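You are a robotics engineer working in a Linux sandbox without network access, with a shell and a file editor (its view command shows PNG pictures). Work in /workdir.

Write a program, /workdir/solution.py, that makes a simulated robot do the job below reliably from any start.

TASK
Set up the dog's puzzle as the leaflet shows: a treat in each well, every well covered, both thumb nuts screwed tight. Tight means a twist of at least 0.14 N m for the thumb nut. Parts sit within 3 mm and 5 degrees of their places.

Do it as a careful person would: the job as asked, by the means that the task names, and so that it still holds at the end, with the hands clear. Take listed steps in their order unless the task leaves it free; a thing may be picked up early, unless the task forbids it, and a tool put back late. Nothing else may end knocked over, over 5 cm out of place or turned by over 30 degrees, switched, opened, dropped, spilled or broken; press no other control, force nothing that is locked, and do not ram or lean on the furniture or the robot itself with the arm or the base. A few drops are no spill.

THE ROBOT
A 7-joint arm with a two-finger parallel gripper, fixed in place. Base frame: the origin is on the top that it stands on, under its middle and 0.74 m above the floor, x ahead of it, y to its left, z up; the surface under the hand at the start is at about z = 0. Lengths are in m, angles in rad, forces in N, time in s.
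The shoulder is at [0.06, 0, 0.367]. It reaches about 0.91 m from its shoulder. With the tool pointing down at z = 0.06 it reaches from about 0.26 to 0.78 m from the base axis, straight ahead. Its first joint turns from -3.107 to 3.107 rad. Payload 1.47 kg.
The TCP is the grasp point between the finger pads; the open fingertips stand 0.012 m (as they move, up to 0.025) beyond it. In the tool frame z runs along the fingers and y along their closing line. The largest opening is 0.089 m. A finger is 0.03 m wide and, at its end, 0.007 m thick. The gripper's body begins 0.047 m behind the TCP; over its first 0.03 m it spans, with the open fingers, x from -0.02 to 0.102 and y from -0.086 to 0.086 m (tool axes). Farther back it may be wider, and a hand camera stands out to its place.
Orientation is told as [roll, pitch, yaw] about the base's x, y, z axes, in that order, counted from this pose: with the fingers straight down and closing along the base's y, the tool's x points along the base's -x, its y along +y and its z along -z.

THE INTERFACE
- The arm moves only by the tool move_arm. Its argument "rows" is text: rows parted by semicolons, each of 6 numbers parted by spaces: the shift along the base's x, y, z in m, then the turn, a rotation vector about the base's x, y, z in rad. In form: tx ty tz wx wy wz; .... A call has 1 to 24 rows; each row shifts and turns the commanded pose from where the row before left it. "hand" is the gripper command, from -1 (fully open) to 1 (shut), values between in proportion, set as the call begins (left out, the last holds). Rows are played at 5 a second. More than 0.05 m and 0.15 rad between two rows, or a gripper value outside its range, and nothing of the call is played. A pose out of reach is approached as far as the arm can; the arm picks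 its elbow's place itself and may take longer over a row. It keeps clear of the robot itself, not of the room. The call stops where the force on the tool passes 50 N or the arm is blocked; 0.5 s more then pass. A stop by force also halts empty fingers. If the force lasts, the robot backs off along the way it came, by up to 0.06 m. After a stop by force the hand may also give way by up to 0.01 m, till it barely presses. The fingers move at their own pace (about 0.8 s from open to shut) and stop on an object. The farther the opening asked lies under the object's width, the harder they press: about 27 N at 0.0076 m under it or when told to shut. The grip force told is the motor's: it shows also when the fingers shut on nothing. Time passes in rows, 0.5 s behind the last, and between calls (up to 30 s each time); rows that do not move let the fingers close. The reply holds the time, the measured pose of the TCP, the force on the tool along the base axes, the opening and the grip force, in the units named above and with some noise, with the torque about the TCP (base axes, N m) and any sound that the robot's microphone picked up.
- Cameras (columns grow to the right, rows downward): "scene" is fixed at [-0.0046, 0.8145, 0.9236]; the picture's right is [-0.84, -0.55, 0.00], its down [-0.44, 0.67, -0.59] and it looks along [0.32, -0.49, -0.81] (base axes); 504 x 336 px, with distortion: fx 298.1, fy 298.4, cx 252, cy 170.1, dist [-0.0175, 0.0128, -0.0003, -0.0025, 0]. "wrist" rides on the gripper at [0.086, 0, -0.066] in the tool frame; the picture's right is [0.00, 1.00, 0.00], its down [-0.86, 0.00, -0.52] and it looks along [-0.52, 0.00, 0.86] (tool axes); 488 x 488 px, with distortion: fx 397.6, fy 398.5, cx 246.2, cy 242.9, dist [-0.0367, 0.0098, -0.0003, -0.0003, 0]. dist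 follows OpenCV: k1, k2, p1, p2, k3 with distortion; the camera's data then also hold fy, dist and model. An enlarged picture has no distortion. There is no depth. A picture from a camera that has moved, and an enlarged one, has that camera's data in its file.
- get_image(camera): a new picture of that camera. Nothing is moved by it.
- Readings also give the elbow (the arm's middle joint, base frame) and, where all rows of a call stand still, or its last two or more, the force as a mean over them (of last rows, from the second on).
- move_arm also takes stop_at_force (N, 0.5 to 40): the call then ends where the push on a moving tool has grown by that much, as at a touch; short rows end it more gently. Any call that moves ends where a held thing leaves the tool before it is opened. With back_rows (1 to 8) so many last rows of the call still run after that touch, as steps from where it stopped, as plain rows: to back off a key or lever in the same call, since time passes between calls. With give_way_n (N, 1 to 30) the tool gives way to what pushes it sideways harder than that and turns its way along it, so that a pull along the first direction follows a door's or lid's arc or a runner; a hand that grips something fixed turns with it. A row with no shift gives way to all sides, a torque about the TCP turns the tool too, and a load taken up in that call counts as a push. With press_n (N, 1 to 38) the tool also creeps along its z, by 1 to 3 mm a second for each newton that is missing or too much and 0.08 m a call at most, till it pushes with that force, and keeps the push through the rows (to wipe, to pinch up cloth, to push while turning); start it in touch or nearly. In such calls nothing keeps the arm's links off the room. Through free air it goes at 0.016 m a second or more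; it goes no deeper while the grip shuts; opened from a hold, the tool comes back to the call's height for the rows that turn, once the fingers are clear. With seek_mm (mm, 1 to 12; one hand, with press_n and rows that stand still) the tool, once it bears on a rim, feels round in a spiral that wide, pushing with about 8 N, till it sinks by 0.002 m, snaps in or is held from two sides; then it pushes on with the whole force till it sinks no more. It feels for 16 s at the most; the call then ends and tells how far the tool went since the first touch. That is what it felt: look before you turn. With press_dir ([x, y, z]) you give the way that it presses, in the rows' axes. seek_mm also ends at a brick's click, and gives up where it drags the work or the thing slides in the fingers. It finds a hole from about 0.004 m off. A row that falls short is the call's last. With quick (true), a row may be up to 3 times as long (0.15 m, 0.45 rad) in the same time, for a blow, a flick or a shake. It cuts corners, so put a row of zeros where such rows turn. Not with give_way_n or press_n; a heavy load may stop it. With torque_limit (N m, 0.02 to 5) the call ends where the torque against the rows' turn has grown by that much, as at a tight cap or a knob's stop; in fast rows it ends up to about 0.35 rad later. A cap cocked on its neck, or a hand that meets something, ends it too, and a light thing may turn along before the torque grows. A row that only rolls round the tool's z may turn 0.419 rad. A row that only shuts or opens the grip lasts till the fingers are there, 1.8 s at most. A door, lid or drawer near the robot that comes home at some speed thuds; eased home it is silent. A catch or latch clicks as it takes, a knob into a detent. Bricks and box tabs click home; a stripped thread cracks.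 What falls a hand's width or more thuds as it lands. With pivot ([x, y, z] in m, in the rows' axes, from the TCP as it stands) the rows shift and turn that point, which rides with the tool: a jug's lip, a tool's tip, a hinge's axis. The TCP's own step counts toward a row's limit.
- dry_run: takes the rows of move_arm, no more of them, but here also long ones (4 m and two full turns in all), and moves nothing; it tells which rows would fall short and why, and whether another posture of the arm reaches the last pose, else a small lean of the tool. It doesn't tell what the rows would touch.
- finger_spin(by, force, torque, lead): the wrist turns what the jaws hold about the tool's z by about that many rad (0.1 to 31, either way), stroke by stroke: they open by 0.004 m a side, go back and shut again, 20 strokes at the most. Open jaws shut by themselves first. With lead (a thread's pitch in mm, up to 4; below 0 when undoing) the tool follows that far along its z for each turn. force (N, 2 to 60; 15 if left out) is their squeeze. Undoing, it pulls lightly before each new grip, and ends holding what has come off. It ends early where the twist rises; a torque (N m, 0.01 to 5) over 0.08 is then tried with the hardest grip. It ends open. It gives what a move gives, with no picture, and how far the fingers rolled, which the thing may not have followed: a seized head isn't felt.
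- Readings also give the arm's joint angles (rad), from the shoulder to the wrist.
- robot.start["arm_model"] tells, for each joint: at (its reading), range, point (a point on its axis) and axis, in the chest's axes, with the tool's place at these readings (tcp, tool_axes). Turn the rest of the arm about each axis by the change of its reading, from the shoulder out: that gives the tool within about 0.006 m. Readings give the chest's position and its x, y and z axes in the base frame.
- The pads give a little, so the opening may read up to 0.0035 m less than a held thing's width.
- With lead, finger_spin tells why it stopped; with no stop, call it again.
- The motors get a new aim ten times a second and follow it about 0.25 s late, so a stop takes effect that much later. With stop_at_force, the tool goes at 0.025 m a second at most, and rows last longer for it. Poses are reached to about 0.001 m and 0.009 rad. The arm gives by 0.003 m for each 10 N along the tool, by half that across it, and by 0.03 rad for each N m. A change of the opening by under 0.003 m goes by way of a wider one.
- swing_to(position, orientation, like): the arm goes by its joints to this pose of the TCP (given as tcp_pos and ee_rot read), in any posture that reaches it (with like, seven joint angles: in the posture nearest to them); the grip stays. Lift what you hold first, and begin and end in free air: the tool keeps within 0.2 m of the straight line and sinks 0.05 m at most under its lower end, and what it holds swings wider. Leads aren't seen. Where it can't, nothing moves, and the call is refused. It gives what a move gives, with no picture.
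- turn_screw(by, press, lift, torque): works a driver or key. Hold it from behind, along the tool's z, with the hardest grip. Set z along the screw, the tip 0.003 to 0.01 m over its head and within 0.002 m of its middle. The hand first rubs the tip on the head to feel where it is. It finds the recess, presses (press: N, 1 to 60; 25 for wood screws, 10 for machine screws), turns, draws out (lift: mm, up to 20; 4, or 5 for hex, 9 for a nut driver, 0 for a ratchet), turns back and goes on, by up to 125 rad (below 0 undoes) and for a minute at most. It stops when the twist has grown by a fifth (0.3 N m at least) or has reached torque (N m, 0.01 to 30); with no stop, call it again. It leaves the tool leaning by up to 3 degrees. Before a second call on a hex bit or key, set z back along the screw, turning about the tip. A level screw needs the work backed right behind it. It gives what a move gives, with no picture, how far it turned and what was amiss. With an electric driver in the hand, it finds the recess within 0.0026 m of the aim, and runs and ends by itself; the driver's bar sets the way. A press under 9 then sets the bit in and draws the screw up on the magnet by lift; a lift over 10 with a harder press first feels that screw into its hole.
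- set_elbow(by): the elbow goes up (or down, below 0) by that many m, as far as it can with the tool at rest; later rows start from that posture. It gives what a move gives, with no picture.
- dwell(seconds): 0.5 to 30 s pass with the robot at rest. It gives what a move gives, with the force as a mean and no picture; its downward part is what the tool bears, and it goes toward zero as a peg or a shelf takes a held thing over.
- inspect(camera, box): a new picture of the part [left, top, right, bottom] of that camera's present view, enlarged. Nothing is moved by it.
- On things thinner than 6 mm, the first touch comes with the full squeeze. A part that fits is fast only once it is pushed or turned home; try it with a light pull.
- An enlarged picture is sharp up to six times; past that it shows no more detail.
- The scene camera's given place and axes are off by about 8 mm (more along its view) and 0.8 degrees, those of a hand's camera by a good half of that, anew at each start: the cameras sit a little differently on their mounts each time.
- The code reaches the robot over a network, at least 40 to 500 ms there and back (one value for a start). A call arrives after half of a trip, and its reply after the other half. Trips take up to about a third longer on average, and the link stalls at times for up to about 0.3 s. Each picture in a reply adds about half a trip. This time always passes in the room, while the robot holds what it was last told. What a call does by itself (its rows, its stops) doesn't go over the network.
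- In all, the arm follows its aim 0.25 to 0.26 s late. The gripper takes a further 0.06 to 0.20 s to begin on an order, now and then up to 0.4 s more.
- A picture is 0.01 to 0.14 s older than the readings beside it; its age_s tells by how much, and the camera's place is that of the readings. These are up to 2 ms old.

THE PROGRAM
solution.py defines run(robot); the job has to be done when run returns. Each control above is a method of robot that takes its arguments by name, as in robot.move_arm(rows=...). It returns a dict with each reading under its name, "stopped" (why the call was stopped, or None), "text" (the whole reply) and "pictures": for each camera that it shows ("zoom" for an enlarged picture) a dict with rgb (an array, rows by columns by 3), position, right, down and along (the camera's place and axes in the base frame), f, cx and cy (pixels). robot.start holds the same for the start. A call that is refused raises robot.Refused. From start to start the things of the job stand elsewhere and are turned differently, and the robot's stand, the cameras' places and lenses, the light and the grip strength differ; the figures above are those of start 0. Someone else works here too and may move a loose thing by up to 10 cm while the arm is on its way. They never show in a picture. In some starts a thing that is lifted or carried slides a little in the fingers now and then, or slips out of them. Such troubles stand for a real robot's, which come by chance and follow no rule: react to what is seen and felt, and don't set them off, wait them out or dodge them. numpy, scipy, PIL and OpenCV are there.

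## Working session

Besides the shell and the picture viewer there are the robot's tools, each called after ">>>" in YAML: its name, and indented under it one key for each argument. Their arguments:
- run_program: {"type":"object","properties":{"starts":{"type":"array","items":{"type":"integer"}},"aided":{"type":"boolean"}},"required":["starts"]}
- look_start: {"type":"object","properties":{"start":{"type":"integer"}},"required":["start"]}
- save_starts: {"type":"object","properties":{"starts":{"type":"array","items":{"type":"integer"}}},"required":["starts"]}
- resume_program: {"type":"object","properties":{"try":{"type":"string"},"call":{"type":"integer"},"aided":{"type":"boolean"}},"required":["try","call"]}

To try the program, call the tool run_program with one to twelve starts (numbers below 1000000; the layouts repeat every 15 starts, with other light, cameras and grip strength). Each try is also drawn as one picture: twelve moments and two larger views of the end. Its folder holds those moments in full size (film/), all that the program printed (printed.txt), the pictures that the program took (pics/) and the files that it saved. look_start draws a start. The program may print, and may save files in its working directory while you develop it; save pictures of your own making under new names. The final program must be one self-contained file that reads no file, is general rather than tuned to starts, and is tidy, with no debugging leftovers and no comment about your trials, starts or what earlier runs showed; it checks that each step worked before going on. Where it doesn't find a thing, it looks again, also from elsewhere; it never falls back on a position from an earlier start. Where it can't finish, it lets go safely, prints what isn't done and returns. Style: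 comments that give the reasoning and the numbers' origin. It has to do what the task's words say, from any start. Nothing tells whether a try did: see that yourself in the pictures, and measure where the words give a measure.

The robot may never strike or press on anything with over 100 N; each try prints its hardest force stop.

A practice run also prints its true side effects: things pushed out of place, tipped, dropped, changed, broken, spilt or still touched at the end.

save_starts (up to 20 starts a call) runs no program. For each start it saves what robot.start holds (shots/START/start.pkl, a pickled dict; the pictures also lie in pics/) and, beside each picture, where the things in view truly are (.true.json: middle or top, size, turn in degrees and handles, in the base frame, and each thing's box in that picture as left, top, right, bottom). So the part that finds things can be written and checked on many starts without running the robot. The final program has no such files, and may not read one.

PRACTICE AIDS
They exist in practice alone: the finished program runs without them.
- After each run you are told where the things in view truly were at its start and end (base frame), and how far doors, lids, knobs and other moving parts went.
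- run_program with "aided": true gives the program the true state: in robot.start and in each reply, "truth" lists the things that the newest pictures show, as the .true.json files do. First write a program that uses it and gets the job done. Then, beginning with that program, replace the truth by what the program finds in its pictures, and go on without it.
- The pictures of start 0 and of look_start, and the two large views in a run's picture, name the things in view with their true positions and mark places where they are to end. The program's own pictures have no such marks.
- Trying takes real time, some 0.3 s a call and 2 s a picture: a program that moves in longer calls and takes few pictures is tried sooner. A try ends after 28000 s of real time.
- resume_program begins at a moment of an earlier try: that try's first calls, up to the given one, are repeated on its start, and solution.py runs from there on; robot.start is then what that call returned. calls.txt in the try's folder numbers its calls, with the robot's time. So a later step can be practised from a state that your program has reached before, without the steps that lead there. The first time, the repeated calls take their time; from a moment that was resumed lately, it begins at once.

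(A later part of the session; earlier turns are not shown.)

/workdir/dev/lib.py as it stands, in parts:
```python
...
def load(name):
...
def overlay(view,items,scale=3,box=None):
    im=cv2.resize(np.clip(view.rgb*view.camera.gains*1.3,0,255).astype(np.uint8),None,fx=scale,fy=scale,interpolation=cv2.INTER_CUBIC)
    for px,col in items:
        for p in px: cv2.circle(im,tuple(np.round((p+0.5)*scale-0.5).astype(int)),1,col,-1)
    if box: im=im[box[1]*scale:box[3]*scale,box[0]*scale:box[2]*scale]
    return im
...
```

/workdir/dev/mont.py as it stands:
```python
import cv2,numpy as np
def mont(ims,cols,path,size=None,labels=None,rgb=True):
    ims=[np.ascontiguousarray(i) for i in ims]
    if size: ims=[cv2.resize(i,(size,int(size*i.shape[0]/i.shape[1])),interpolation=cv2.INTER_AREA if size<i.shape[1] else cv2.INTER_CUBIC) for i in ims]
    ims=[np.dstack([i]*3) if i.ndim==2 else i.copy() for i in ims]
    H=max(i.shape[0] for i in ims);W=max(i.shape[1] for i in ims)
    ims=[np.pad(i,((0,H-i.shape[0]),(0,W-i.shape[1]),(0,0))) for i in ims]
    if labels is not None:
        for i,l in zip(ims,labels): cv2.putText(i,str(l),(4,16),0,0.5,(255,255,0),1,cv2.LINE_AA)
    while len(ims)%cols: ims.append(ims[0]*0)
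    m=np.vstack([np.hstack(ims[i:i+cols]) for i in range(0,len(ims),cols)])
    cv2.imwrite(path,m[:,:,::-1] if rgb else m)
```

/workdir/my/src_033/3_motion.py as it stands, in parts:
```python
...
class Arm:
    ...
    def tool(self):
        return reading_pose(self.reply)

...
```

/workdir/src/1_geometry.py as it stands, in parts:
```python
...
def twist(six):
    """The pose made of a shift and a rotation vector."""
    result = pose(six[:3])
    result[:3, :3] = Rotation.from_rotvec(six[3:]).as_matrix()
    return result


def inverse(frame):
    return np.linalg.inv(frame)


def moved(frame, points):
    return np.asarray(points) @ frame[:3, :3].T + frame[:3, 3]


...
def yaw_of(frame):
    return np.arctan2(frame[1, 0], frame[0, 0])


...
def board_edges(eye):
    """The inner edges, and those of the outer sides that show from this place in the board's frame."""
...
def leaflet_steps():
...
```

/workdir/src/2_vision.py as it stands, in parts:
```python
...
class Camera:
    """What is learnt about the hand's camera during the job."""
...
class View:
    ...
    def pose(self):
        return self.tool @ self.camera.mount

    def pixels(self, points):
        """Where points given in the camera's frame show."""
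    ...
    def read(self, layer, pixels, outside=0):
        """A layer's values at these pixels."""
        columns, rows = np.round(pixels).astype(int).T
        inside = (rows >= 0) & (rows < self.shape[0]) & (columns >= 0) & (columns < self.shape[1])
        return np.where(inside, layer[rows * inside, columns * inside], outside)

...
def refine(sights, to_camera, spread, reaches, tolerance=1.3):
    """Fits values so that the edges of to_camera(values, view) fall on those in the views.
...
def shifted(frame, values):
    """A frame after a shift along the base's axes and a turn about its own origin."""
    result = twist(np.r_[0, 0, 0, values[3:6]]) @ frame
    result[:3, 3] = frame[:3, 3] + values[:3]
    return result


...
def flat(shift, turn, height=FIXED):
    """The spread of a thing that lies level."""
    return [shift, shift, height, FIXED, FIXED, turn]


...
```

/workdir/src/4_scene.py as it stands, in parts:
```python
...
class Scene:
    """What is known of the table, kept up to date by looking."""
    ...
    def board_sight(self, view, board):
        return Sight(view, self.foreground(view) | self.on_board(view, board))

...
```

>>> run_program:
  starts: [200,201,202,203,204,205,206,207,208,209,210,211]

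```text
start 200: the program ran to its end; ended at 1125 s after 505 calls; force stops 0; side effects: none; picture: runs/034_start200/film.png
truly, at the start (base frame, m): puzzle board middle [0.224, -0.267, 0.025], turned -167.0 degrees; bone treat middle [0.397, 0.136, 0.008], turned -110.0 degrees; bone treat middle [0.159, -0.059, 0.008], turned -33.0 degrees; bone treat middle [0.295, 0.092, 0.008], turned 9.0 degrees; bone treat middle [0.314, -0.001, 0.012], turned -95.0 degrees; bone treat middle [0.479, -0.131, 0.008], turned -11.0 degrees; puzzle slider middle [0.246, -0.504, 0.014], turned -60.0 degrees; swing cover middle [0.182, -0.774, 0.015], turned 140.0 degrees; puzzle slider middle [0.442, -0.229, 0.014], turned 26.0 degrees; swing cover middle [0.498, -0.631, 0.015], turned 30.0 degrees; bone block middle [0.385, -0.457, 0.016], turned -50.0 degrees; thumb nut middle [0.494, 0.05, 0.008], turned -98.0 degrees; thumb nut middle [0.489, 0.172, 0.008], turned 136.0 degrees; dog puzzle leaflet middle [0.624, -0.25, 0.133], turned -90.0 degrees; treat tray middle [0.305, -0.05, 0.005], turned -90.0 degrees
truly, at the end (base frame, m): puzzle board middle [0.223, -0.266, 0.025], turned -167.0 degrees; puzzle slider middle [0.147, -0.24, 0.046], turned 13.0 degrees; swing cover middle [0.17, -0.322, 0.047], turned 13.0 degrees; puzzle slider middle [0.281, -0.21, 0.046], turned 13.0 degrees; swing cover middle [0.296, -0.293, 0.047], turned -167.0 degrees; bone block middle [0.214, -0.225, 0.048], turned 13.0 degrees; thumb nut middle [0.335, -0.284, 0.049], turned -67.0 degrees; thumb nut middle [0.13, -0.33, 0.049], turned 115.0 degrees; treat tray middle [0.305, -0.05, 0.005], turned -90.0 degrees; dog puzzle leaflet middle [0.624, -0.25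, 0.133], turned -90.0 degrees
115 setback stopped in row 14: the arm was blocked (arm near the robot's body); the commanded pose is now the measured one
122 setback stopped in row 14: the arm was blocked (arm near the robot's body); the commanded pose is now the measured one
The puzzle is set up.

start 201: the program ran to its end; ended at 1449 s after 640 calls; force stops 0; side effects: none; picture: runs/034_start201/film.png
truly, at the start (base frame, m): puzzle board middle [0.539, -0.247, 0.025], turned -54.0 degrees; bone treat middle [0.364, 0.078, 0.012], turned -178.0 degrees; bone treat middle [0.493, 0.15, 0.008], turned 156.0 degrees; bone treat middle [0.214, 0.21, 0.008], turned 151.0 degrees; bone treat middle [0.418, 0.34, 0.008], turned 130.0 degrees; bone treat middle [0.443, 0.201, 0.008], turned -2.0 degrees; puzzle slider middle [0.751, -0.332, 0.014], turned 30.0 degrees; swing cover middle [0.647, -0.489, 0.015], turned -17.0 degrees; puzzle slider middle [0.516, 0.059, 0.014], turned 93.0 degrees; swing cover middle [0.63, -0.009, 0.015], turned -66.0 degrees; bone block middle [0.443, -0.003, 0.016], turned 38.0 degrees; thumb nut middle [0.2, -0.118, 0.008], turned 1.0 degrees; thumb nut middle [0.294, -0.168, 0.008], turned 62.0 degrees; treat tray middle [0.336, 0.1, 0.005], turned -47.0 degrees; dog puzzle leaflet middle [0.652, 0.217, 0.133], turned -46.0 degrees
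truly, at the end (base frame, m): puzzle board middle [0.538, -0.247, 0.025], turned -54.0 degrees; puzzle slider middle [0.463, -0.217, 0.046], turned -55.0 degrees; swing cover middle [0.61, -0.274, 0.047], turned 125.0 degrees; puzzle slider middle [0.542, -0.327, 0.046], turned 126.0 degrees; swing cover middle [0.533, -0.17, 0.047], turned -54.0 degrees; bone block middle [0.503, -0.272, 0.048], turned -54.0 degrees; thumb nut middle [0.51, -0.137, 0.049], turned 94.0 degrees; thumb nut middle [0.633, -0.307, 0.049], turned -17.0 degrees; treat tray middle [0.336, 0.1, 0.005], turned -47.0 degrees; dog puzzle leaflet middle [0.652, 0.217, 0.133], turned -46.0 degrees
543 setback the right thumb nut is not where it was put
The puzzle is set up.

start 202: the program ran to its end; ended at 1071 s after 447 calls; force stops 0; side effects: none; picture: runs/034_start202/film.png
truly, at the start (base frame, m): puzzle board middle [0.453, -0.117, 0.025], turned -45.0 degrees; bone treat middle [0.207, 0.28, 0.008], turned 136.0 degrees; bone treat middle [0.265, 0.074, 0.012], turned -62.0 degrees; bone treat middle [0.501, 0.021, 0.008], turned 94.0 degrees; bone treat middle [0.311, -0.026, 0.008], turned 50.0 degrees; bone treat middle [0.587, -0.023, 0.008], turned -141.0 degrees; puzzle slider middle [0.32, -0.203, 0.014], turned -150.0 degrees; swing cover middle [0.571, -0.452, 0.015], turned -101.0 degrees; puzzle slider middle [0.382, -0.362, 0.014], turned 91.0 degrees; swing cover middle [0.708, -0.296, 0.015], turned -145.0 degrees; bone block middle [0.672, -0.106, 0.016], turned 0.0 degrees; thumb nut middle [0.171, 0.12, 0.008], turned -58.0 degrees; thumb nut middle [0.381, 0.237, 0.008], turned -66.0 degrees; dog puzzle leaflet middle [0.66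, 0.155, 0.133], turned -46.0 degrees; treat tray middle [0.286, 0.074, 0.005], turned -45.0 degrees
truly, at the end (base frame, m): puzzle board middle [0.451, -0.116, 0.025], turned -45.0 degrees; puzzle slider middle [0.373, -0.098, 0.046], turned -45.0 degrees; swing cover middle [0.526, -0.133, 0.047], turned 135.0 degrees; puzzle slider middle [0.468, -0.193, 0.046], turned 135.0 degrees; swing cover middle [0.435, -0.041, 0.047], turned -45.0 degrees; bone block middle [0.421, -0.148, 0.048], turned -45.0 degrees; thumb nut middle [0.555, -0.161, 0.049], turned -18.0 degrees; thumb nut middle [0.407, -0.012, 0.049], turned -32.0 degrees; treat tray middle [0.286, 0.074, 0.005], turned -45.0 degrees; dog puzzle leaflet middle [0.66, 0.155, 0.133], turned -46.0 degrees
The puzzle is set up.

start 203: the program ran to its end; ended at 1116 s after 477 calls; force stops 0; side effects: none; picture: runs/034_start203/film.png
truly, at the start (base frame, m): puzzle board middle [0.325, -0.278, 0.025], turned -91.0 degrees; bone treat middle [0.304, -0.065, 0.012], turned -159.0 degrees; bone treat middle [0.103, -0.228, 0.008], turned 119.0 degrees; bone treat middle [0.466, 0.096, 0.008], turned -117.0 degrees; bone treat middle [0.385, 0.001, 0.012], turned -78.0 degrees; bone treat middle [0.452, -0.168, 0.008], turned -78.0 degrees; puzzle slider middle [0.473, -0.327, 0.014], turned 63.0 degrees; swing cover middle [0.063, -0.491, 0.015], turned -2.0 degrees; puzzle slider middle [0.231, -0.592, 0.014], turned 176.0 degrees; swing cover middle [0.426, -0.639, 0.015], turned -18.0 degrees; bone block middle [0.574, -0.532, 0.016], turned 5.0 degrees; thumb nut middle [0.459, -0.005, 0.008], turned 162.0 degrees; thumb nut middle [0.288, 0.088, 0.008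], turned -5.0 degrees; dog puzzle leaflet middle [0.624, -0.25, 0.133], turned -90.0 degrees; treat tray middle [0.305, -0.05, 0.005], turned -90.0 degrees
truly, at the end (base frame, m): puzzle board middle [0.325, -0.278, 0.025], turned -91.0 degrees; puzzle slider middle [0.282, -0.21, 0.046], turned 89.0 degrees; swing cover middle [0.366, -0.343, 0.047], turned 90.0 degrees; puzzle slider middle [0.281, -0.346, 0.046], turned -90.0 degrees; swing cover middle [0.367, -0.213, 0.047], turned -90.0 degrees; bone block middle [0.282, -0.278, 0.048], turned -90.0 degrees; thumb nut middle [0.368, -0.173, 0.049], turned -144.0 degrees; thumb nut middle [0.366, -0.383, 0.049], turned 15.0 degrees; treat tray middle [0.305, -0.05, 0.005], turned -90.0 degrees; dog puzzle leaflet middle [0.624, -0.25, 0.133], turned -90.0 degrees
The puzzle is set up.

start 204: the program ran to its end; ended at 1185 s after 473 calls; force stops 0; side effects: none; picture: runs/034_start204/film.png
truly, at the start (base frame, m): puzzle board middle [0.305, -0.39, 0.025], turned -92.0 degrees; bone treat middle [0.155, -0.214, 0.008], turned 45.0 degrees; bone treat middle [0.48, -0.085, 0.008], turned 101.0 degrees; bone treat middle [0.446, -0.442, 0.008], turned -47.0 degrees; bone treat middle [0.281, -0.118, 0.012], turned 113.0 degrees; bone treat middle [0.481, -0.354, 0.008], turned 43.0 degrees; puzzle slider middle [0.455, -0.523, 0.014], turned 26.0 degrees; swing cover middle [0.45, -0.691, 0.015], turned -64.0 degrees; puzzle slider middle [0.125, -0.313, 0.014], turned -114.0 degrees; swing cover middle [0.325, -0.646, 0.015], turned -62.0 degrees; bone block middle [0.146, -0.74, 0.016], turned -56.0 degrees; thumb nut middle [0.31, -0.001, 0.008], turned -79.0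 degrees; thumb nut middle [0.461, 0.055, 0.008], turned 104.0 degrees; dog puzzle leaflet middle [0.624, -0.308, 0.133], turned -90.0 degrees; treat tray middle [0.305, -0.14, 0.005], turned -95.0 degrees
truly, at the end (base frame, m): puzzle board middle [0.304, -0.389, 0.025], turned -92.0 degrees; puzzle slider middle [0.259, -0.455, 0.046], turned 87.0 degrees; swing cover middle [0.344, -0.456, 0.047], turned 88.0 degrees; puzzle slider middle [0.263, -0.321, 0.046], turned -92.0 degrees; swing cover middle [0.349, -0.326, 0.047], turned -91.0 degrees; bone block middle [0.261, -0.388, 0.048], turned -92.0 degrees; thumb nut middle [0.35, -0.286, 0.049], turned -115.0 degrees; thumb nut middle [0.343, -0.496, 0.049], turned -51.0 degrees; treat tray middle [0.305, -0.14, 0.005], turned -95.0 degrees; dog puzzle leaflet middle [0.624, -0.308, 0.133], turned -90.0 degrees
The puzzle is set up.

start 205: the program ran to its end; ended at 1429 s after 563 calls; force stops 0; side effects: none; picture: runs/034_start205/film.png
truly, at the start (base frame, m): puzzle board middle [0.328, 0.301, 0.025], turned -7.0 degrees; bone treat middle [0.188, 0.123, 0.008], turned -164.0 degrees; bone treat middle [0.268, 0.439, 0.008], turned 22.0 degrees; bone treat middle [0.195, 0.485, 0.008], turned -83.0 degrees; bone treat middle [-0.006, 0.294, 0.012], turned 71.0 degrees; bone treat middle [0.016, 0.377, 0.012], turned -124.0 degrees; puzzle slider middle [0.524, 0.121, 0.014], turned 84.0 degrees; swing cover middle [0.722, 0.18, 0.015], turned 48.0 degrees; puzzle slider middle [0.388, 0.106, 0.014], turned 39.0 degrees; swing cover middle [0.709, 0.394, 0.015], turned 18.0 degrees; bone block middle [0.585, 0.367, 0.016], turned -55.0 degrees; thumb nut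 middle [-0.02, 0.516, 0.008], turned 61.0 degrees; thumb nut middle [0.065, 0.477, 0.008], turned 43.0 degrees; dog puzzle leaflet middle [0.25, 0.624, 0.133], turned 0.0 degrees; treat tray middle [0.05, 0.305, 0.005], turned 0.0 degrees
truly, at the end (base frame, m): puzzle board middle [0.328, 0.299, 0.025], turned -7.0 degrees; puzzle slider middle [0.39, 0.249, 0.046], turned 173.0 degrees; swing cover middle [0.268, 0.348, 0.047], turned -7.0 degrees; puzzle slider middle [0.255, 0.264, 0.046], turned -7.0 degrees; swing cover middle [0.397, 0.333, 0.047], turned 173.0 degrees; bone block middle [0.322, 0.256, 0.048], turned -7.0 degrees; thumb nut middle [0.437, 0.329, 0.049], turned 85.0 degrees; thumb nut middle [0.228, 0.353, 0.049], turned 83.0 degrees; treat tray middle [0.05, 0.305, 0.005], turned 0.0 degrees; dog puzzle leaflet middle [0.25, 0.624, 0.133], turned 0.0 degrees
118 setback the arm fell short
196 setback stopped in row 2: the arm was blocked (arm near the robot's body); the commanded pose is now the measured one
315 setback the bone block has been moved
The puzzle is set up.

start 206: the program ran to its end; ended at 1035 s after 437 calls; force stops 0; side effects: none; picture: runs/034_start206/film.png
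truly, at the start (base frame, m): puzzle board middle [0.436, 0.342, 0.025], turned 92.0 degrees; bone treat middle [0.093, 0.458, 0.008], turned 26.0 degrees; bone treat middle [0.127, 0.229, 0.012], turned 171.0 degrees; bone treat middle [0.27, 0.131, 0.008], turned 146.0 degrees; bone treat middle [0.274, 0.324, 0.008], turned -179.0 degrees; bone treat middle [0.284, 0.396, 0.008], turned 147.0 degrees; puzzle slider middle [0.595, 0.085, 0.014], turned 71.0 degrees; swing cover middle [0.738, 0.161, 0.015], turned -154.0 degrees; puzzle slider middle [0.624, 0.302, 0.014], turned 98.0 degrees; swing cover middle [0.729, 0.452, 0.015], turned -163.0 degrees; bone block middle [0.582, 0.43, 0.016], turned 75.0 degrees; thumb nut middle [-0.06, 0.365, 0.008], turned 126.0 degrees; thumb nut middle [0.155, 0.439, 0.008], turned 105.0 degrees; treat tray middle [0.104, 0.251, 0.005], turned 12.0 degrees; dog puzzle leaflet middle [0.377, 0.605, 0.133], turned -2.0 degrees
truly, at the end (base frame, m): puzzle board middle [0.436, 0.341, 0.025], turned 92.0 degrees; puzzle slider middle [0.477, 0.41, 0.046], turned 91.0 degrees; swing cover middle [0.392, 0.405, 0.047], turned -89.0 degrees; puzzle slider middle [0.481, 0.274, 0.046], turned 92.0 degrees; swing cover middle [0.396, 0.275, 0.047], turned 92.0 degrees; bone block middle [0.479, 0.343, 0.048], turned 92.0 degrees; thumb nut middle [0.391, 0.445, 0.049], turned 164.0 degrees; thumb nut middle [0.397, 0.235, 0.049], turned 148.0 degrees; dog puzzle leaflet middle [0.377, 0.605, 0.133], turned -2.0 degrees; treat tray middle [0.104, 0.251, 0.005], turned 12.0 degrees
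The puzzle is set up.

start 207: the program ran to its end; ended at 1306 s after 519 calls; force stops 0; side effects: none; picture: runs/034_start207/film.png
truly, at the start (base frame, m): puzzle board middle [0.443, -0.145, 0.025], turned 41.0 degrees; bone treat middle [0.294, 0.033, 0.012], turned 116.0 degrees; bone treat middle [0.368, 0.084, 0.008], turned 170.0 degrees; bone treat middle [0.176, -0.159, 0.008], turned 180.0 degrees; bone treat middle [0.291, -0.303, 0.008], turned 143.0 degrees; bone treat middle [0.179, 0.119, 0.008], turned -46.0 degrees; puzzle slider middle [0.496, -0.389, 0.014], turned 51.0 degrees; swing cover middle [0.572, -0.53, 0.015], turned -87.0 degrees; puzzle slider middle [0.605, -0.352, 0.014], turned 15.0 degrees; swing cover middle [0.755, -0.322, 0.015], turned 15.0 degrees; bone block middle [0.641, -0.189, 0.016], turned -165.0 degrees; thumb nut middle [0.419, 0.032, 0.008], turned -15.0 degrees; dog puzzle leaflet middle [0.617, 0.056, 0.133], turned -45.0 degrees; treat tray middle [0.251, -0.032, 0.005], turned -45.0 degrees
truly, at the end (base frame, m): puzzle board middle [0.442, -0.145, 0.025], turned 41.0 degrees; puzzle slider middle [0.419, -0.223, 0.046], turned 41.0 degrees; swing cover middle [0.365, -0.156, 0.047], turned 41.0 degrees; puzzle slider middle [0.522, -0.132, 0.046], turned 41.0 degrees; swing cover middle [0.463, -0.07, 0.047], turned -138.0 degrees; bone block middle [0.471, -0.177, 0.048], turned -139.0 degrees; thumb nut middle [0.493, -0.044, 0.049], turned 68.0 degrees; thumb nut middle [0.335, -0.183, 0.049], turned 39.0 degrees; treat tray middle [0.251, -0.032, 0.005], turned -45.0 degrees; dog puzzle leaflet middle [0.617, 0.056, 0.133], turned -45.0 degrees
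356 setback the swing cover has been moved
The puzzle is set up.

start 208: the program ran to its end; ended at 1177 s after 443 calls; force stops 0; side effects: none; picture: runs/034_start208/film.png
truly, at the start (base frame, m): puzzle board middle [0.35, 0.25, 0.025], turned 0.0 degrees; bone treat middle [0.398, 0.079, 0.008], turned 42.0 degrees; bone treat middle [0.27, 0.04, 0.008], turned 172.0 degrees; bone treat middle [0.052, 0.308, 0.012], turned 43.0 degrees; bone treat middle [0.323, 0.375, 0.008], turned -141.0 degrees; bone treat middle [0.156, 0.391, 0.008], turned -131.0 degrees; puzzle slider middle [0.539, 0.074, 0.014], turned 148.0 degrees; swing cover middle [0.706, 0.206, 0.015], turned -46.0 degrees; puzzle slider middle [0.556, 0.221, 0.014], turned 21.0 degrees; swing cover middle [0.789, 0.381, 0.015], turned 23.0 degrees; bone block middle [0.591, 0.35, 0.016], turned 48.0 degrees; thumb nut middle [0.235, 0.387, 0.008], turned -44.0 degrees; thumb nut middle [0.034, 0.467, 0.008], turned 43.0 degrees; treat tray middle [0.076, 0.281, 0.005], turned -13.0 degrees; dog puzzle leaflet middle [0.299, 0.55, 0.133], turned 4.0 degrees
truly, at the end (base frame, m): puzzle board middle [0.35, 0.25, 0.025], turned 0.0 degrees; puzzle slider middle [0.419, 0.207, 0.046], turned -180.0 degrees; swing cover middle [0.285, 0.292, 0.047], turned 0.0 degrees; puzzle slider middle [0.282, 0.207, 0.046], turned 0.0 degrees; swing cover middle [0.414, 0.292, 0.047], turned 180.0 degrees; bone block middle [0.351, 0.207, 0.048], turned 0.0 degrees; thumb nut middle [0.245, 0.292, 0.049], turned 61.0 degrees; thumb nut middle [0.455, 0.291, 0.049], turned -12.0 degrees; treat tray middle [0.076, 0.281, 0.005], turned -13.0 degrees; dog puzzle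 leaflet middle [0.299, 0.55, 0.133], turned 4.0 degrees
The puzzle is set up.

start 209: the program ran to its end; ended at 1004 s after 435 calls; force stops 0; side effects: none; picture: runs/034_start209/film.png
truly, at the start (base frame, m): puzzle board middle [0.297, -0.308, 0.025], turned -90.0 degrees; bone treat middle [0.448, -0.279, 0.008], turned 137.0 degrees; bone treat middle [0.276, -0.015, 0.012], turned -72.0 degrees; bone treat middle [0.457, -0.118, 0.008], turned -56.0 degrees; bone treat middle [0.372, -0.087, 0.012], turned -154.0 degrees; bone treat middle [0.35, 0.081, 0.008], turned -36.0 degrees; puzzle slider middle [0.298, -0.689, 0.014], turned -149.0 degrees; swing cover middle [0.079, -0.586, 0.015], turned 18.0 degrees; puzzle slider middle [0.228, -0.529, 0.014], turned 6.0 degrees; swing cover middle [0.466, -0.563, 0.015], turned 46.0 degrees; bone block middle [0.446, -0.404, 0.016], turned 11.0 degrees; thumb nut middle [0.281, 0.129, 0.008], turned -93.0 degrees; thumb nut middle [0.468, 0.108, 0.008], turned 168.0 degrees
truly, at the end (base frame, m): puzzle board middle [0.296, -0.307, 0.025], turned -90.0 degrees; puzzle slider middle [0.254, -0.376, 0.046], turned -90.0 degrees; swing cover middle [0.338, -0.371, 0.047], turned 91.0 degrees; puzzle slider middle [0.253, -0.24, 0.046], turned 90.0 degrees; swing cover middle [0.339, -0.242, 0.047], turned -90.0 degrees; bone block middle [0.254, -0.308, 0.048], turned -90.0 degrees; thumb nut middle [0.338, -0.412, 0.049], turned -103.0 degrees; thumb nut middle [0.338, -0.202, 0.049], turned -147.0 degrees; treat tray middle [0.288, -0.064, 0.005], turned -83.0 degrees; dog puzzle leaflet middle [0.615, -0.224, 0.133], turned -92.0 degrees
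The puzzle is set up.

start 210: the program ran to its end; ended at 1271 s after 562 calls; force stops 0; side effects: none; picture: runs/034_start210/film.png
truly, at the start (base frame, m): puzzle board middle [0.3, 0.297, 0.025], turned -89.0 degrees; bone treat middle [0.223, 0.683, 0.008], turned 106.0 degrees; bone treat middle [0.155, 0.23, 0.008], turned 106.0 degrees; bone treat middle [0.222, 0.552, 0.012], turned 90.0 degrees; bone treat middle [0.157, 0.383, 0.008], turned -61.0 degrees; bone treat middle [0.144, 0.493, 0.008], turned 103.0 degrees; puzzle slider middle [0.449, -0.118, 0.014], turned 28.0 degrees; swing cover middle [0.179, -0.131, 0.015], turned 22.0 degrees; puzzle slider middle [0.212, 0.048, 0.014], turned 122.0 degrees; swing cover middle [0.411, 0.042, 0.015], turned 57.0 degrees; bone block middle [0.463, 0.222, 0.016], turned -95.0 degrees; thumb nut middle [0.418, 0.679, 0.008], turned -134.0 degrees; thumb nut middle [0.476, 0.461, 0.008], turned -92.0 degrees; treat tray middle [0.313, 0.533, 0.005], turned -90.0 degrees
truly, at the end (base frame, m): puzzle board middle [0.3, 0.296, 0.025], turned -89.0 degrees; puzzle slider middle [0.256, 0.364, 0.046], turned 91.0 degrees; swing cover middle [0.342, 0.232, 0.047], turned 92.0 degrees; puzzle slider middle [0.258, 0.228, 0.046], turned 91.0 degrees; swing cover middle [0.341, 0.362, 0.047], turned -89.0 degrees; bone block middle [0.258, 0.297, 0.048], turned -89.0 degrees; thumb nut middle [0.344, 0.192, 0.049], turned -81.0 degrees; thumb nut middle [0.341, 0.402, 0.049], turned -13.0 degrees; treat tray middle [0.313, 0.533, 0.005], turned -90.0 degrees; dog puzzle leaflet middle [0.621, 0.376, 0.133], turned -90.0 degrees
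72 setback the arm fell short
241 setback the slider has been moved
337 setback the swing cover was not found where it fell
494 setback stopped in row 4: the arm was blocked (arm near the robot's body); the commanded pose is now the measured one
The puzzle is set up.

start 211: the program ran to its end; ended at 1685 s after 895 calls; force stops 0; side effects: none; picture: runs/034_start211/film.png
truly, at the start (base frame, m): puzzle board middle [0.333, -0.163, 0.025], turned 141.0 degrees; bone treat middle [0.38, 0.111, 0.008], turned 154.0 degrees; bone treat middle [0.239, 0.201, 0.012], turned 124.0 degrees; bone treat middle [0.185, 0.284, 0.008], turned 175.0 degrees; bone treat middle [0.537, 0.022, 0.008], turned 175.0 degrees; bone treat middle [0.474, -0.019, 0.008], turned 96.0 degrees; puzzle slider middle [0.645, -0.361, 0.014], turned -60.0 degrees; swing cover middle [0.598, -0.504, 0.015], turned -161.0 degrees; puzzle slider middle [0.547, -0.261, 0.014], turned 32.0 degrees; swing cover middle [0.639, -0.186, 0.015], turned 148.0 degrees; bone block middle [0.774, -0.293, 0.016], turned 70.0 degrees; thumb nut middle [0.465, 0.068, 0.008], turned -168.0 degrees
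truly, at the end (base frame, m): puzzle board middle [0.333, -0.163, 0.025], turned 141.0 degrees; puzzle slider middle [0.307, -0.086, 0.046], turned -39.0 degrees; swing cover middle [0.358, -0.237, 0.047], turned 140.0 degrees; puzzle slider middle [0.413, -0.172, 0.046], turned -39.0 degrees; swing cover middle [0.257, -0.155, 0.047], turned -39.0 degrees; bone block middle [0.361, -0.13, 0.048], turned 141.0 degrees; thumb nut middle [0.271, -0.361, 0.008], turned 136.0 degrees; thumb nut middle [0.352, 0.249, 0.008], turned 124.0 degrees
48 setback the treat has been moved
58 setback the treat has been moved
92 setback the treat has been moved
186 setback the treat has been moved
214 setback the treat has been moved
224 setback the treat has been moved
259 setback the treat has been moved
267 setback the treat has been moved
302 setback the treat has been moved
308 setback the treat has been moved
369 setback the slider has turned in the fingers
411 setback the slider has been moved
417 setback the slider has been moved
503 setback the bone block has been moved
515 setback the bone block has been moved
587 setback the swing cover has been moved
614 setback the thumb nut has been moved
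621 setback the thumb nut has been moved
664 setback the thumb nut has turned in the fingers
690 setback the thumb nut is off the axis that the hand turns about
716 setback the thumb nut is off the axis that the hand turns about
742 setback the thumb nut has turned in the fingers
768 setback the thumb nut is off the axis that the hand turns about
791 setback the thumb nut is off the axis that the hand turns about
818 setback the thumb nut is off the axis that the hand turns about
841 setback the thumb nut has turned in the fingers
864 setback the thumb nut is off the axis that the hand turns about
886 setback the thumb nut has turned in the fingers
Stopped: the thumb nut has turned in the fingers. Not done: left thumb nut, right thumb nut
```

```bash
cd /workdir && cat > dev/t_cal.py <<'EOF'
exec(open('dev/lib.py').read())
import os
for r in sys.argv[1:]:
  for d in sorted(glob.glob(f'runs/{r}*')):
    if not os.path.exists(d+'/log.pkl'): continue
    L=pickle.load(open(d+'/log.pkl','rb'))
    cal=[n for n in L['notes'] if n[1]=='calibration']
    tr=[n[3]['share'] for n in L['notes'] if n[1]=='track']
    me=[max(f['share'] for f in n[4]) for n in L['notes'] if n[1]=='measure']
    for c in cal: print(d[5:],c[0],c[2]['share'],c[2]['misfit'],(1000*c[2]['values'][:6]).round(1),(1000*c[2]['values'][6:]).round(1)[[0,1,2,5]],'track %.2f %.2f meas %.2f'%(np.median(tr),min(tr),np.median(me)))
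EOF
python3 dev/t_cal.py 034 030
```

```text
034_start200 37 0.97 0.34 [ 0.7 -1.1  7.4 -0.8 -2.1  5.9] [ 0.5 -0.5 -0.2 -6.7] track 0.98 0.90 meas 0.99
034_start201 36 0.98 0.34 [ 1.1  0.8 -4.1 -2.   0.2 -2.7] [-1.9 -0.4  1.3  2.4] track 0.99 0.93 meas 0.99
034_start202 42 0.97 0.27 [-5.3  2.3 -2.3  6.7 -4.5  3.4] [ 3.1  6.6  0.5 -3.2] track 0.99 0.90 meas 0.98
034_start203 36 0.98 0.3 [-0.1  0.2 -0.7 -5.  -1.7 -3.6] [-1.3  2.2  0.5  2.3] track 0.98 0.90 meas 0.99
034_start204 36 0.98 0.31 [-2.5  1.9 -1.1  2.9  8.9  4.6] [-1.8 -0.5 -0.2 -5.9] track 0.99 0.93 meas 0.99
034_start205 40 0.96 0.36 [ 3.8  6.  -4.4 -8.7 -4.6 11. ] [ -5.3  -8.6   1.1 -11.3] track 0.99 0.93 meas 0.98
034_start206 38 0.98 0.31 [ 0.5 -3.2 -2.4 -6.7  6.8  4.6] [ 2.9 -2.5 -0.1 -6.2] track 0.98 0.88 meas 0.99
034_start207 41 0.97 0.36 [ 3.3  6.5 -6.5 -2.7 -4.6  2.6] [-7.6  1.6  0.3 -2.9] track 0.98 0.91 meas 1.00
034_start208 41 0.97 0.32 [ -0.8   1.2 -19.7  -7.7  -2.3   4.7] [-4.9 -1.8  0.8 -4.6] track 0.99 0.93 meas 0.99
034_start209 41 0.98 0.36 [-3.9 -0.1  0.9  3.4  2.6 -2.4] [3.  0.2 0.7 2.8] track 0.99 0.92 meas 1.00
034_start210 39 0.98 0.33 [-0.6  1.7 -5.5 -4.3 -0.6 -3.3] [-3.1 -2.3  0.9  3.4] track 0.98 0.87 meas 0.99
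034_start211 39 0.73 0.82 [  2.8  -2.4  -4.2   9.8   8.9 -12. ] [ 3.7 -9.8  5.7 11.9] track 0.98 0.87 meas 0.77
030_start100 39 0.97 0.33 [-3.9  0.9 -2.2  1.5  0.8  3.5] [-2.8  2.  -0.2 -3.6] track 0.96 0.75 meas 0.99
030_start101 38 0.98 0.27 [ 0.6  0.8 -0.5  4.8  6.9 -7.7] [ 3.7 -1.8  0.9  7.6] track 0.96 0.74 meas 0.98
030_start102 36 0.98 0.3 [-2.7  2.3  3.7  5.9  5.3 -5.5] [ 0.5 -0.   0.8  5.2] track 0.95 0.77 meas 0.99
030_start103 38 0.97 0.29 [-3.1  1.2 -7.9 -2.2 -6.3  1.4] [-5.5  3.1 -0.1 -1.3] track 0.97 0.90 meas 1.00
030_start104 41 0.98 0.29 [ 0.2 -4.4  6.1 -0.2  7.2  1.4] [-0.2 -5.4  0.1 -0.6] track 0.96 0.69 meas 1.00
030_start105 40 0.97 0.29 [ 1.7  1.  -3.3 -7.3  7.  -6.7] [ 1.1 -6.6 -0.5  6.4] track 0.97 0.62 meas 0.98
030_start106 37 0.98 0.3 [-0.7 -1.8 -0.8 -3.8 -7.4 -1. ] [ 2.2  3.6 -0.1  0.8] track 0.95 0.75 meas 0.99
030_start107 37 0.97 0.38 [ 1.3  4.9 -7.7 -0.8 -5.  -6.4] [-5.   1.   0.7  7.3] track 0.97 0.89 meas 0.99
030_start108 38 0.98 0.34 [-1.1  2.8 -5.3 -2.4 -5.5 -6.3] [-2.3  4.6  0.8  6.5] track 0.98 0.90 meas 1.00
030_start109 39 0.95 0.39 [-5.9  1.6 -4.2 -0.8  0.5  1.5] [-3.5  4.9  0.2 -2.3] track 0.96 0.82 meas 0.99
030_start110 45 0.97 0.32 [-1.2  5.9  0.1  3.6 -8.4 -4.6] [2.1 6.4 0.4 5.5] track 0.96 0.72 meas 0.99
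030_start112 38 0.96 0.29 [  1.2   1.2 -10.4  -9.6  -6.7  -1.5] [-5.2  3.5  0.1  2.7] track 0.98 0.86 meas 0.99
```

```bash
cd /workdir && cat > dev/t_cal2.py <<'EOF'
exec(open('dev/lib.py').read())
def calcase(run):
    L,cam,V=load(run)
    cam.mount=Camera(L['start']).mount
    cal=[n for n in L['notes'] if n[1]=='calibration'][0]
    b=[n for n in L['notes'] if n[1]=='board' and n[0]<=cal[0]][-1]
    lf=[n for n in L['notes'] if n[1]=='leaflet'][0]
    sc=Scene.__new__(Scene); sc.camera=cam; sc.slots=leaflet_steps(); sc.leaflet=lf[2]; sc.held=None; sc.loose=[]
    sc.board=pose((*b[2][:2,3],0),yaw_of(b[2]))
    views=[V[n] for n in V if b[0]<=n<=cal[0]]
    return L,sc,views,b,cal
if __name__=='__main__':
    L,sc,views,b,cal=calcase(sys.argv[1])
    print(b[3],b[2][:3,3]*1000,len(views))
    guess,mount=sc.board,sc.camera.mount
    sights=[sc.board_sight(v,guess) for v in views]
    f=lambda values, view: inverse(view.tool @ mount @ twist(values[:6])) @ shifted(guess, values[6:])
    for sp,reaches in (([0.005]*3,(0.012, 0.008, 0.005, 0.003, 0.0015, 0.001)),([0.005,0.005,0.012],(0.012, 0.008, 0.005, 0.003, 0.0015, 0.001)),
        ([0.005,0.005,0.012],(0.02,0.016,0.012,0.012, 0.008,0.008, 0.005,0.005, 0.003, 0.0015, 0.001))):
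        fit=refine(sights,f,np.r_[sp,[0.01]*3,flat(0.01,0.03,0.001)],reaches)
        print(round(fit.share,2),round(fit.misfit,2),1000*fit.values)
    ims=[]
    for v in views:
        T=f(cal[2]['values'],v); p,_=board_edges(inverse(T)[:3,3])
        ims.append(overlay(v,[(v.pixels(moved(T,p)),(255,0,255))],1))
    mont(ims,3,'my/show.png',488)
EOF
python3 dev/t_cal2.py 034_start211
```

```text
[{'share': 0.99, 'misfit': 0.24, 'values': array([-0., -0.,  0.,  0.,  0., -0.])}, {'share': 0.55, 'misfit': 1.02, 'values': array([-0.,  0.,  0.,  0.,  0., -0.])}] [ 329.2 -151.2    0.4] 6
0.73 0.82 [  2.8  -2.4  -4.2   9.8   8.9 -12.    3.7  -9.8   5.7  -0.    0.   11.9]
0.73 0.81 [  2.7  -2.3  -4.4  10.    9.2 -11.6   3.7  -9.8   5.9  -0.    0.   11.5]
0.97 0.29 [  4.8  -5.3   0.4   8.3   7.9  -2.7   4.2 -11.9   0.5  -0.    0.    1.4]
```

View /workdir/my/show.png

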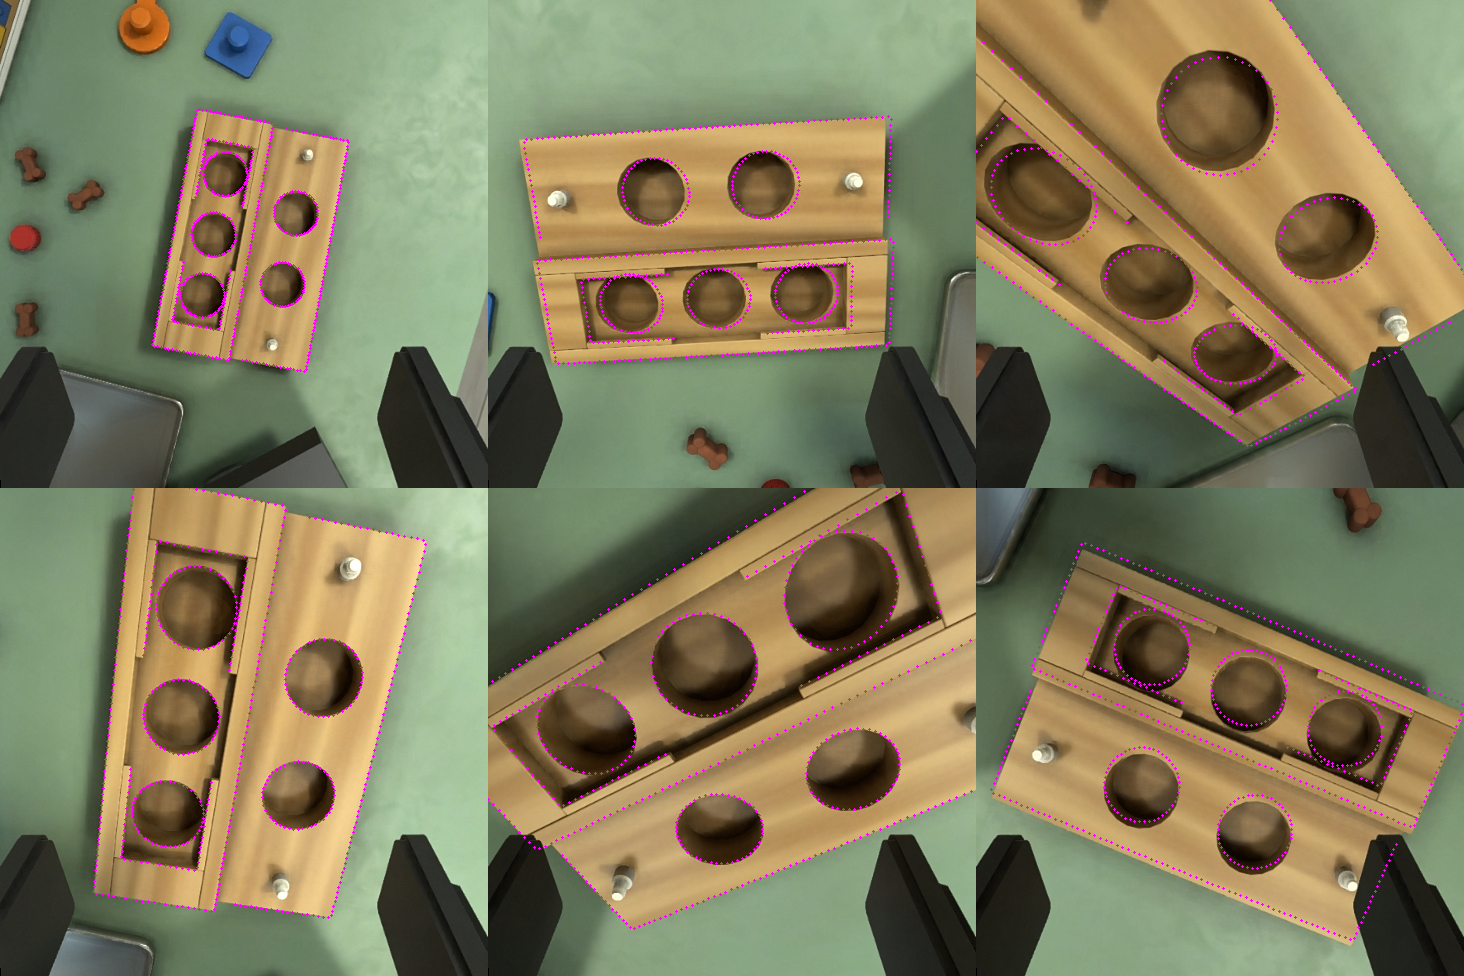

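```bash
cd /workdir && cat > dev/t_cal3.py <<'EOF'
import sys
src=open('dev/t_cal2.py').read().split("if __name__")[0]; exec(src)
import time
S0=(0.012, 0.008, 0.005, 0.003, 0.0015, 0.001)
S1=(0.02,0.016,0.012,0.012, 0.008,0.008, 0.005,0.005, 0.003, 0.0015, 0.001)
S2=(0.03,0.03,0.02,0.02,0.012,0.012,0.008,0.005,0.003,0.0015,0.001)
rng=np.random.default_rng(int(sys.argv[1]))
res={}
for run in sys.argv[2:]:
    L,sc,views,b,cal=calcase(run)
    nominal=sc.camera.mount.copy(); board0=sc.board
    sights=[sc.board_sight(v,board0) for v in views]
    f0=lambda values, view: inverse(view.tool @ nominal @ twist(values[:6])) @ shifted(board0, values[6:])
    sp=np.r_[[0.005,0.005,0.012],[0.01]*3,flat(0.01,0.03,0.001)]
    fit=refine(sights,f0,sp,S1); true=nominal@twist(fit.values[:6]); tb=shifted(board0,fit.values[6:])
    for k in range(4):
        err=rng.normal(size=6)*np.r_[0.007,0.007,0.014,0.011,0.011,0.011]
        mount=true@twist(err)
        g=views[0].tool@mount@inverse(views[0].tool@true)@tb; guess=pose((*g[:2,3],0),yaw_of(g))
        f=lambda values, view: inverse(view.tool @ mount @ twist(values[:6])) @ shifted(guess, values[6:])
        out=[]
        for nm,S in (('S0',S0),('S1',S1),('S2',S2)):
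            t=time.process_time(); ft=refine(sights,f,sp,S); out.append(ft.share); res.setdefault(nm,[]).append((ft.share,time.process_time()-t))
        print(run[9:],(1000*err).round(0),out and np.round(out,2).tolist()) if min(out[1:])<0.9 else None
for k,v in res.items(): v=np.array(v); print(k,'good',(v[:,0]>0.9).mean().round(2),'time',v[:,1].mean().round(1),len(v))
EOF
(OMP_NUM_THREADS=1 python3 dev/t_cal3.py 1 034_start20{0,1,2,3,4,5} > my/a.txt 2>&1 &  OMP_NUM_THREADS=1 python3 dev/t_cal3.py 2 034_start20{6,7,8,9} 034_start21{0,1} > my/b.txt 2>&1; wait); cat my/a.txt my/b.txt
```

```text
201 [15. -8. -5. 22.  7.  7.] [0.52, 0.57, 0.98]
205 [ 11. -11. -35.   7.  28. -11.] [0.38, 0.39, 0.96]
S0 good 0.75 time 0.9 24
S1 good 0.92 time 1.8 24
S2 good 1.0 time 1.9 24
S0 good 0.71 time 0.9 24
S1 good 1.0 time 1.8 24
S2 good 1.0 time 2.0 24
```

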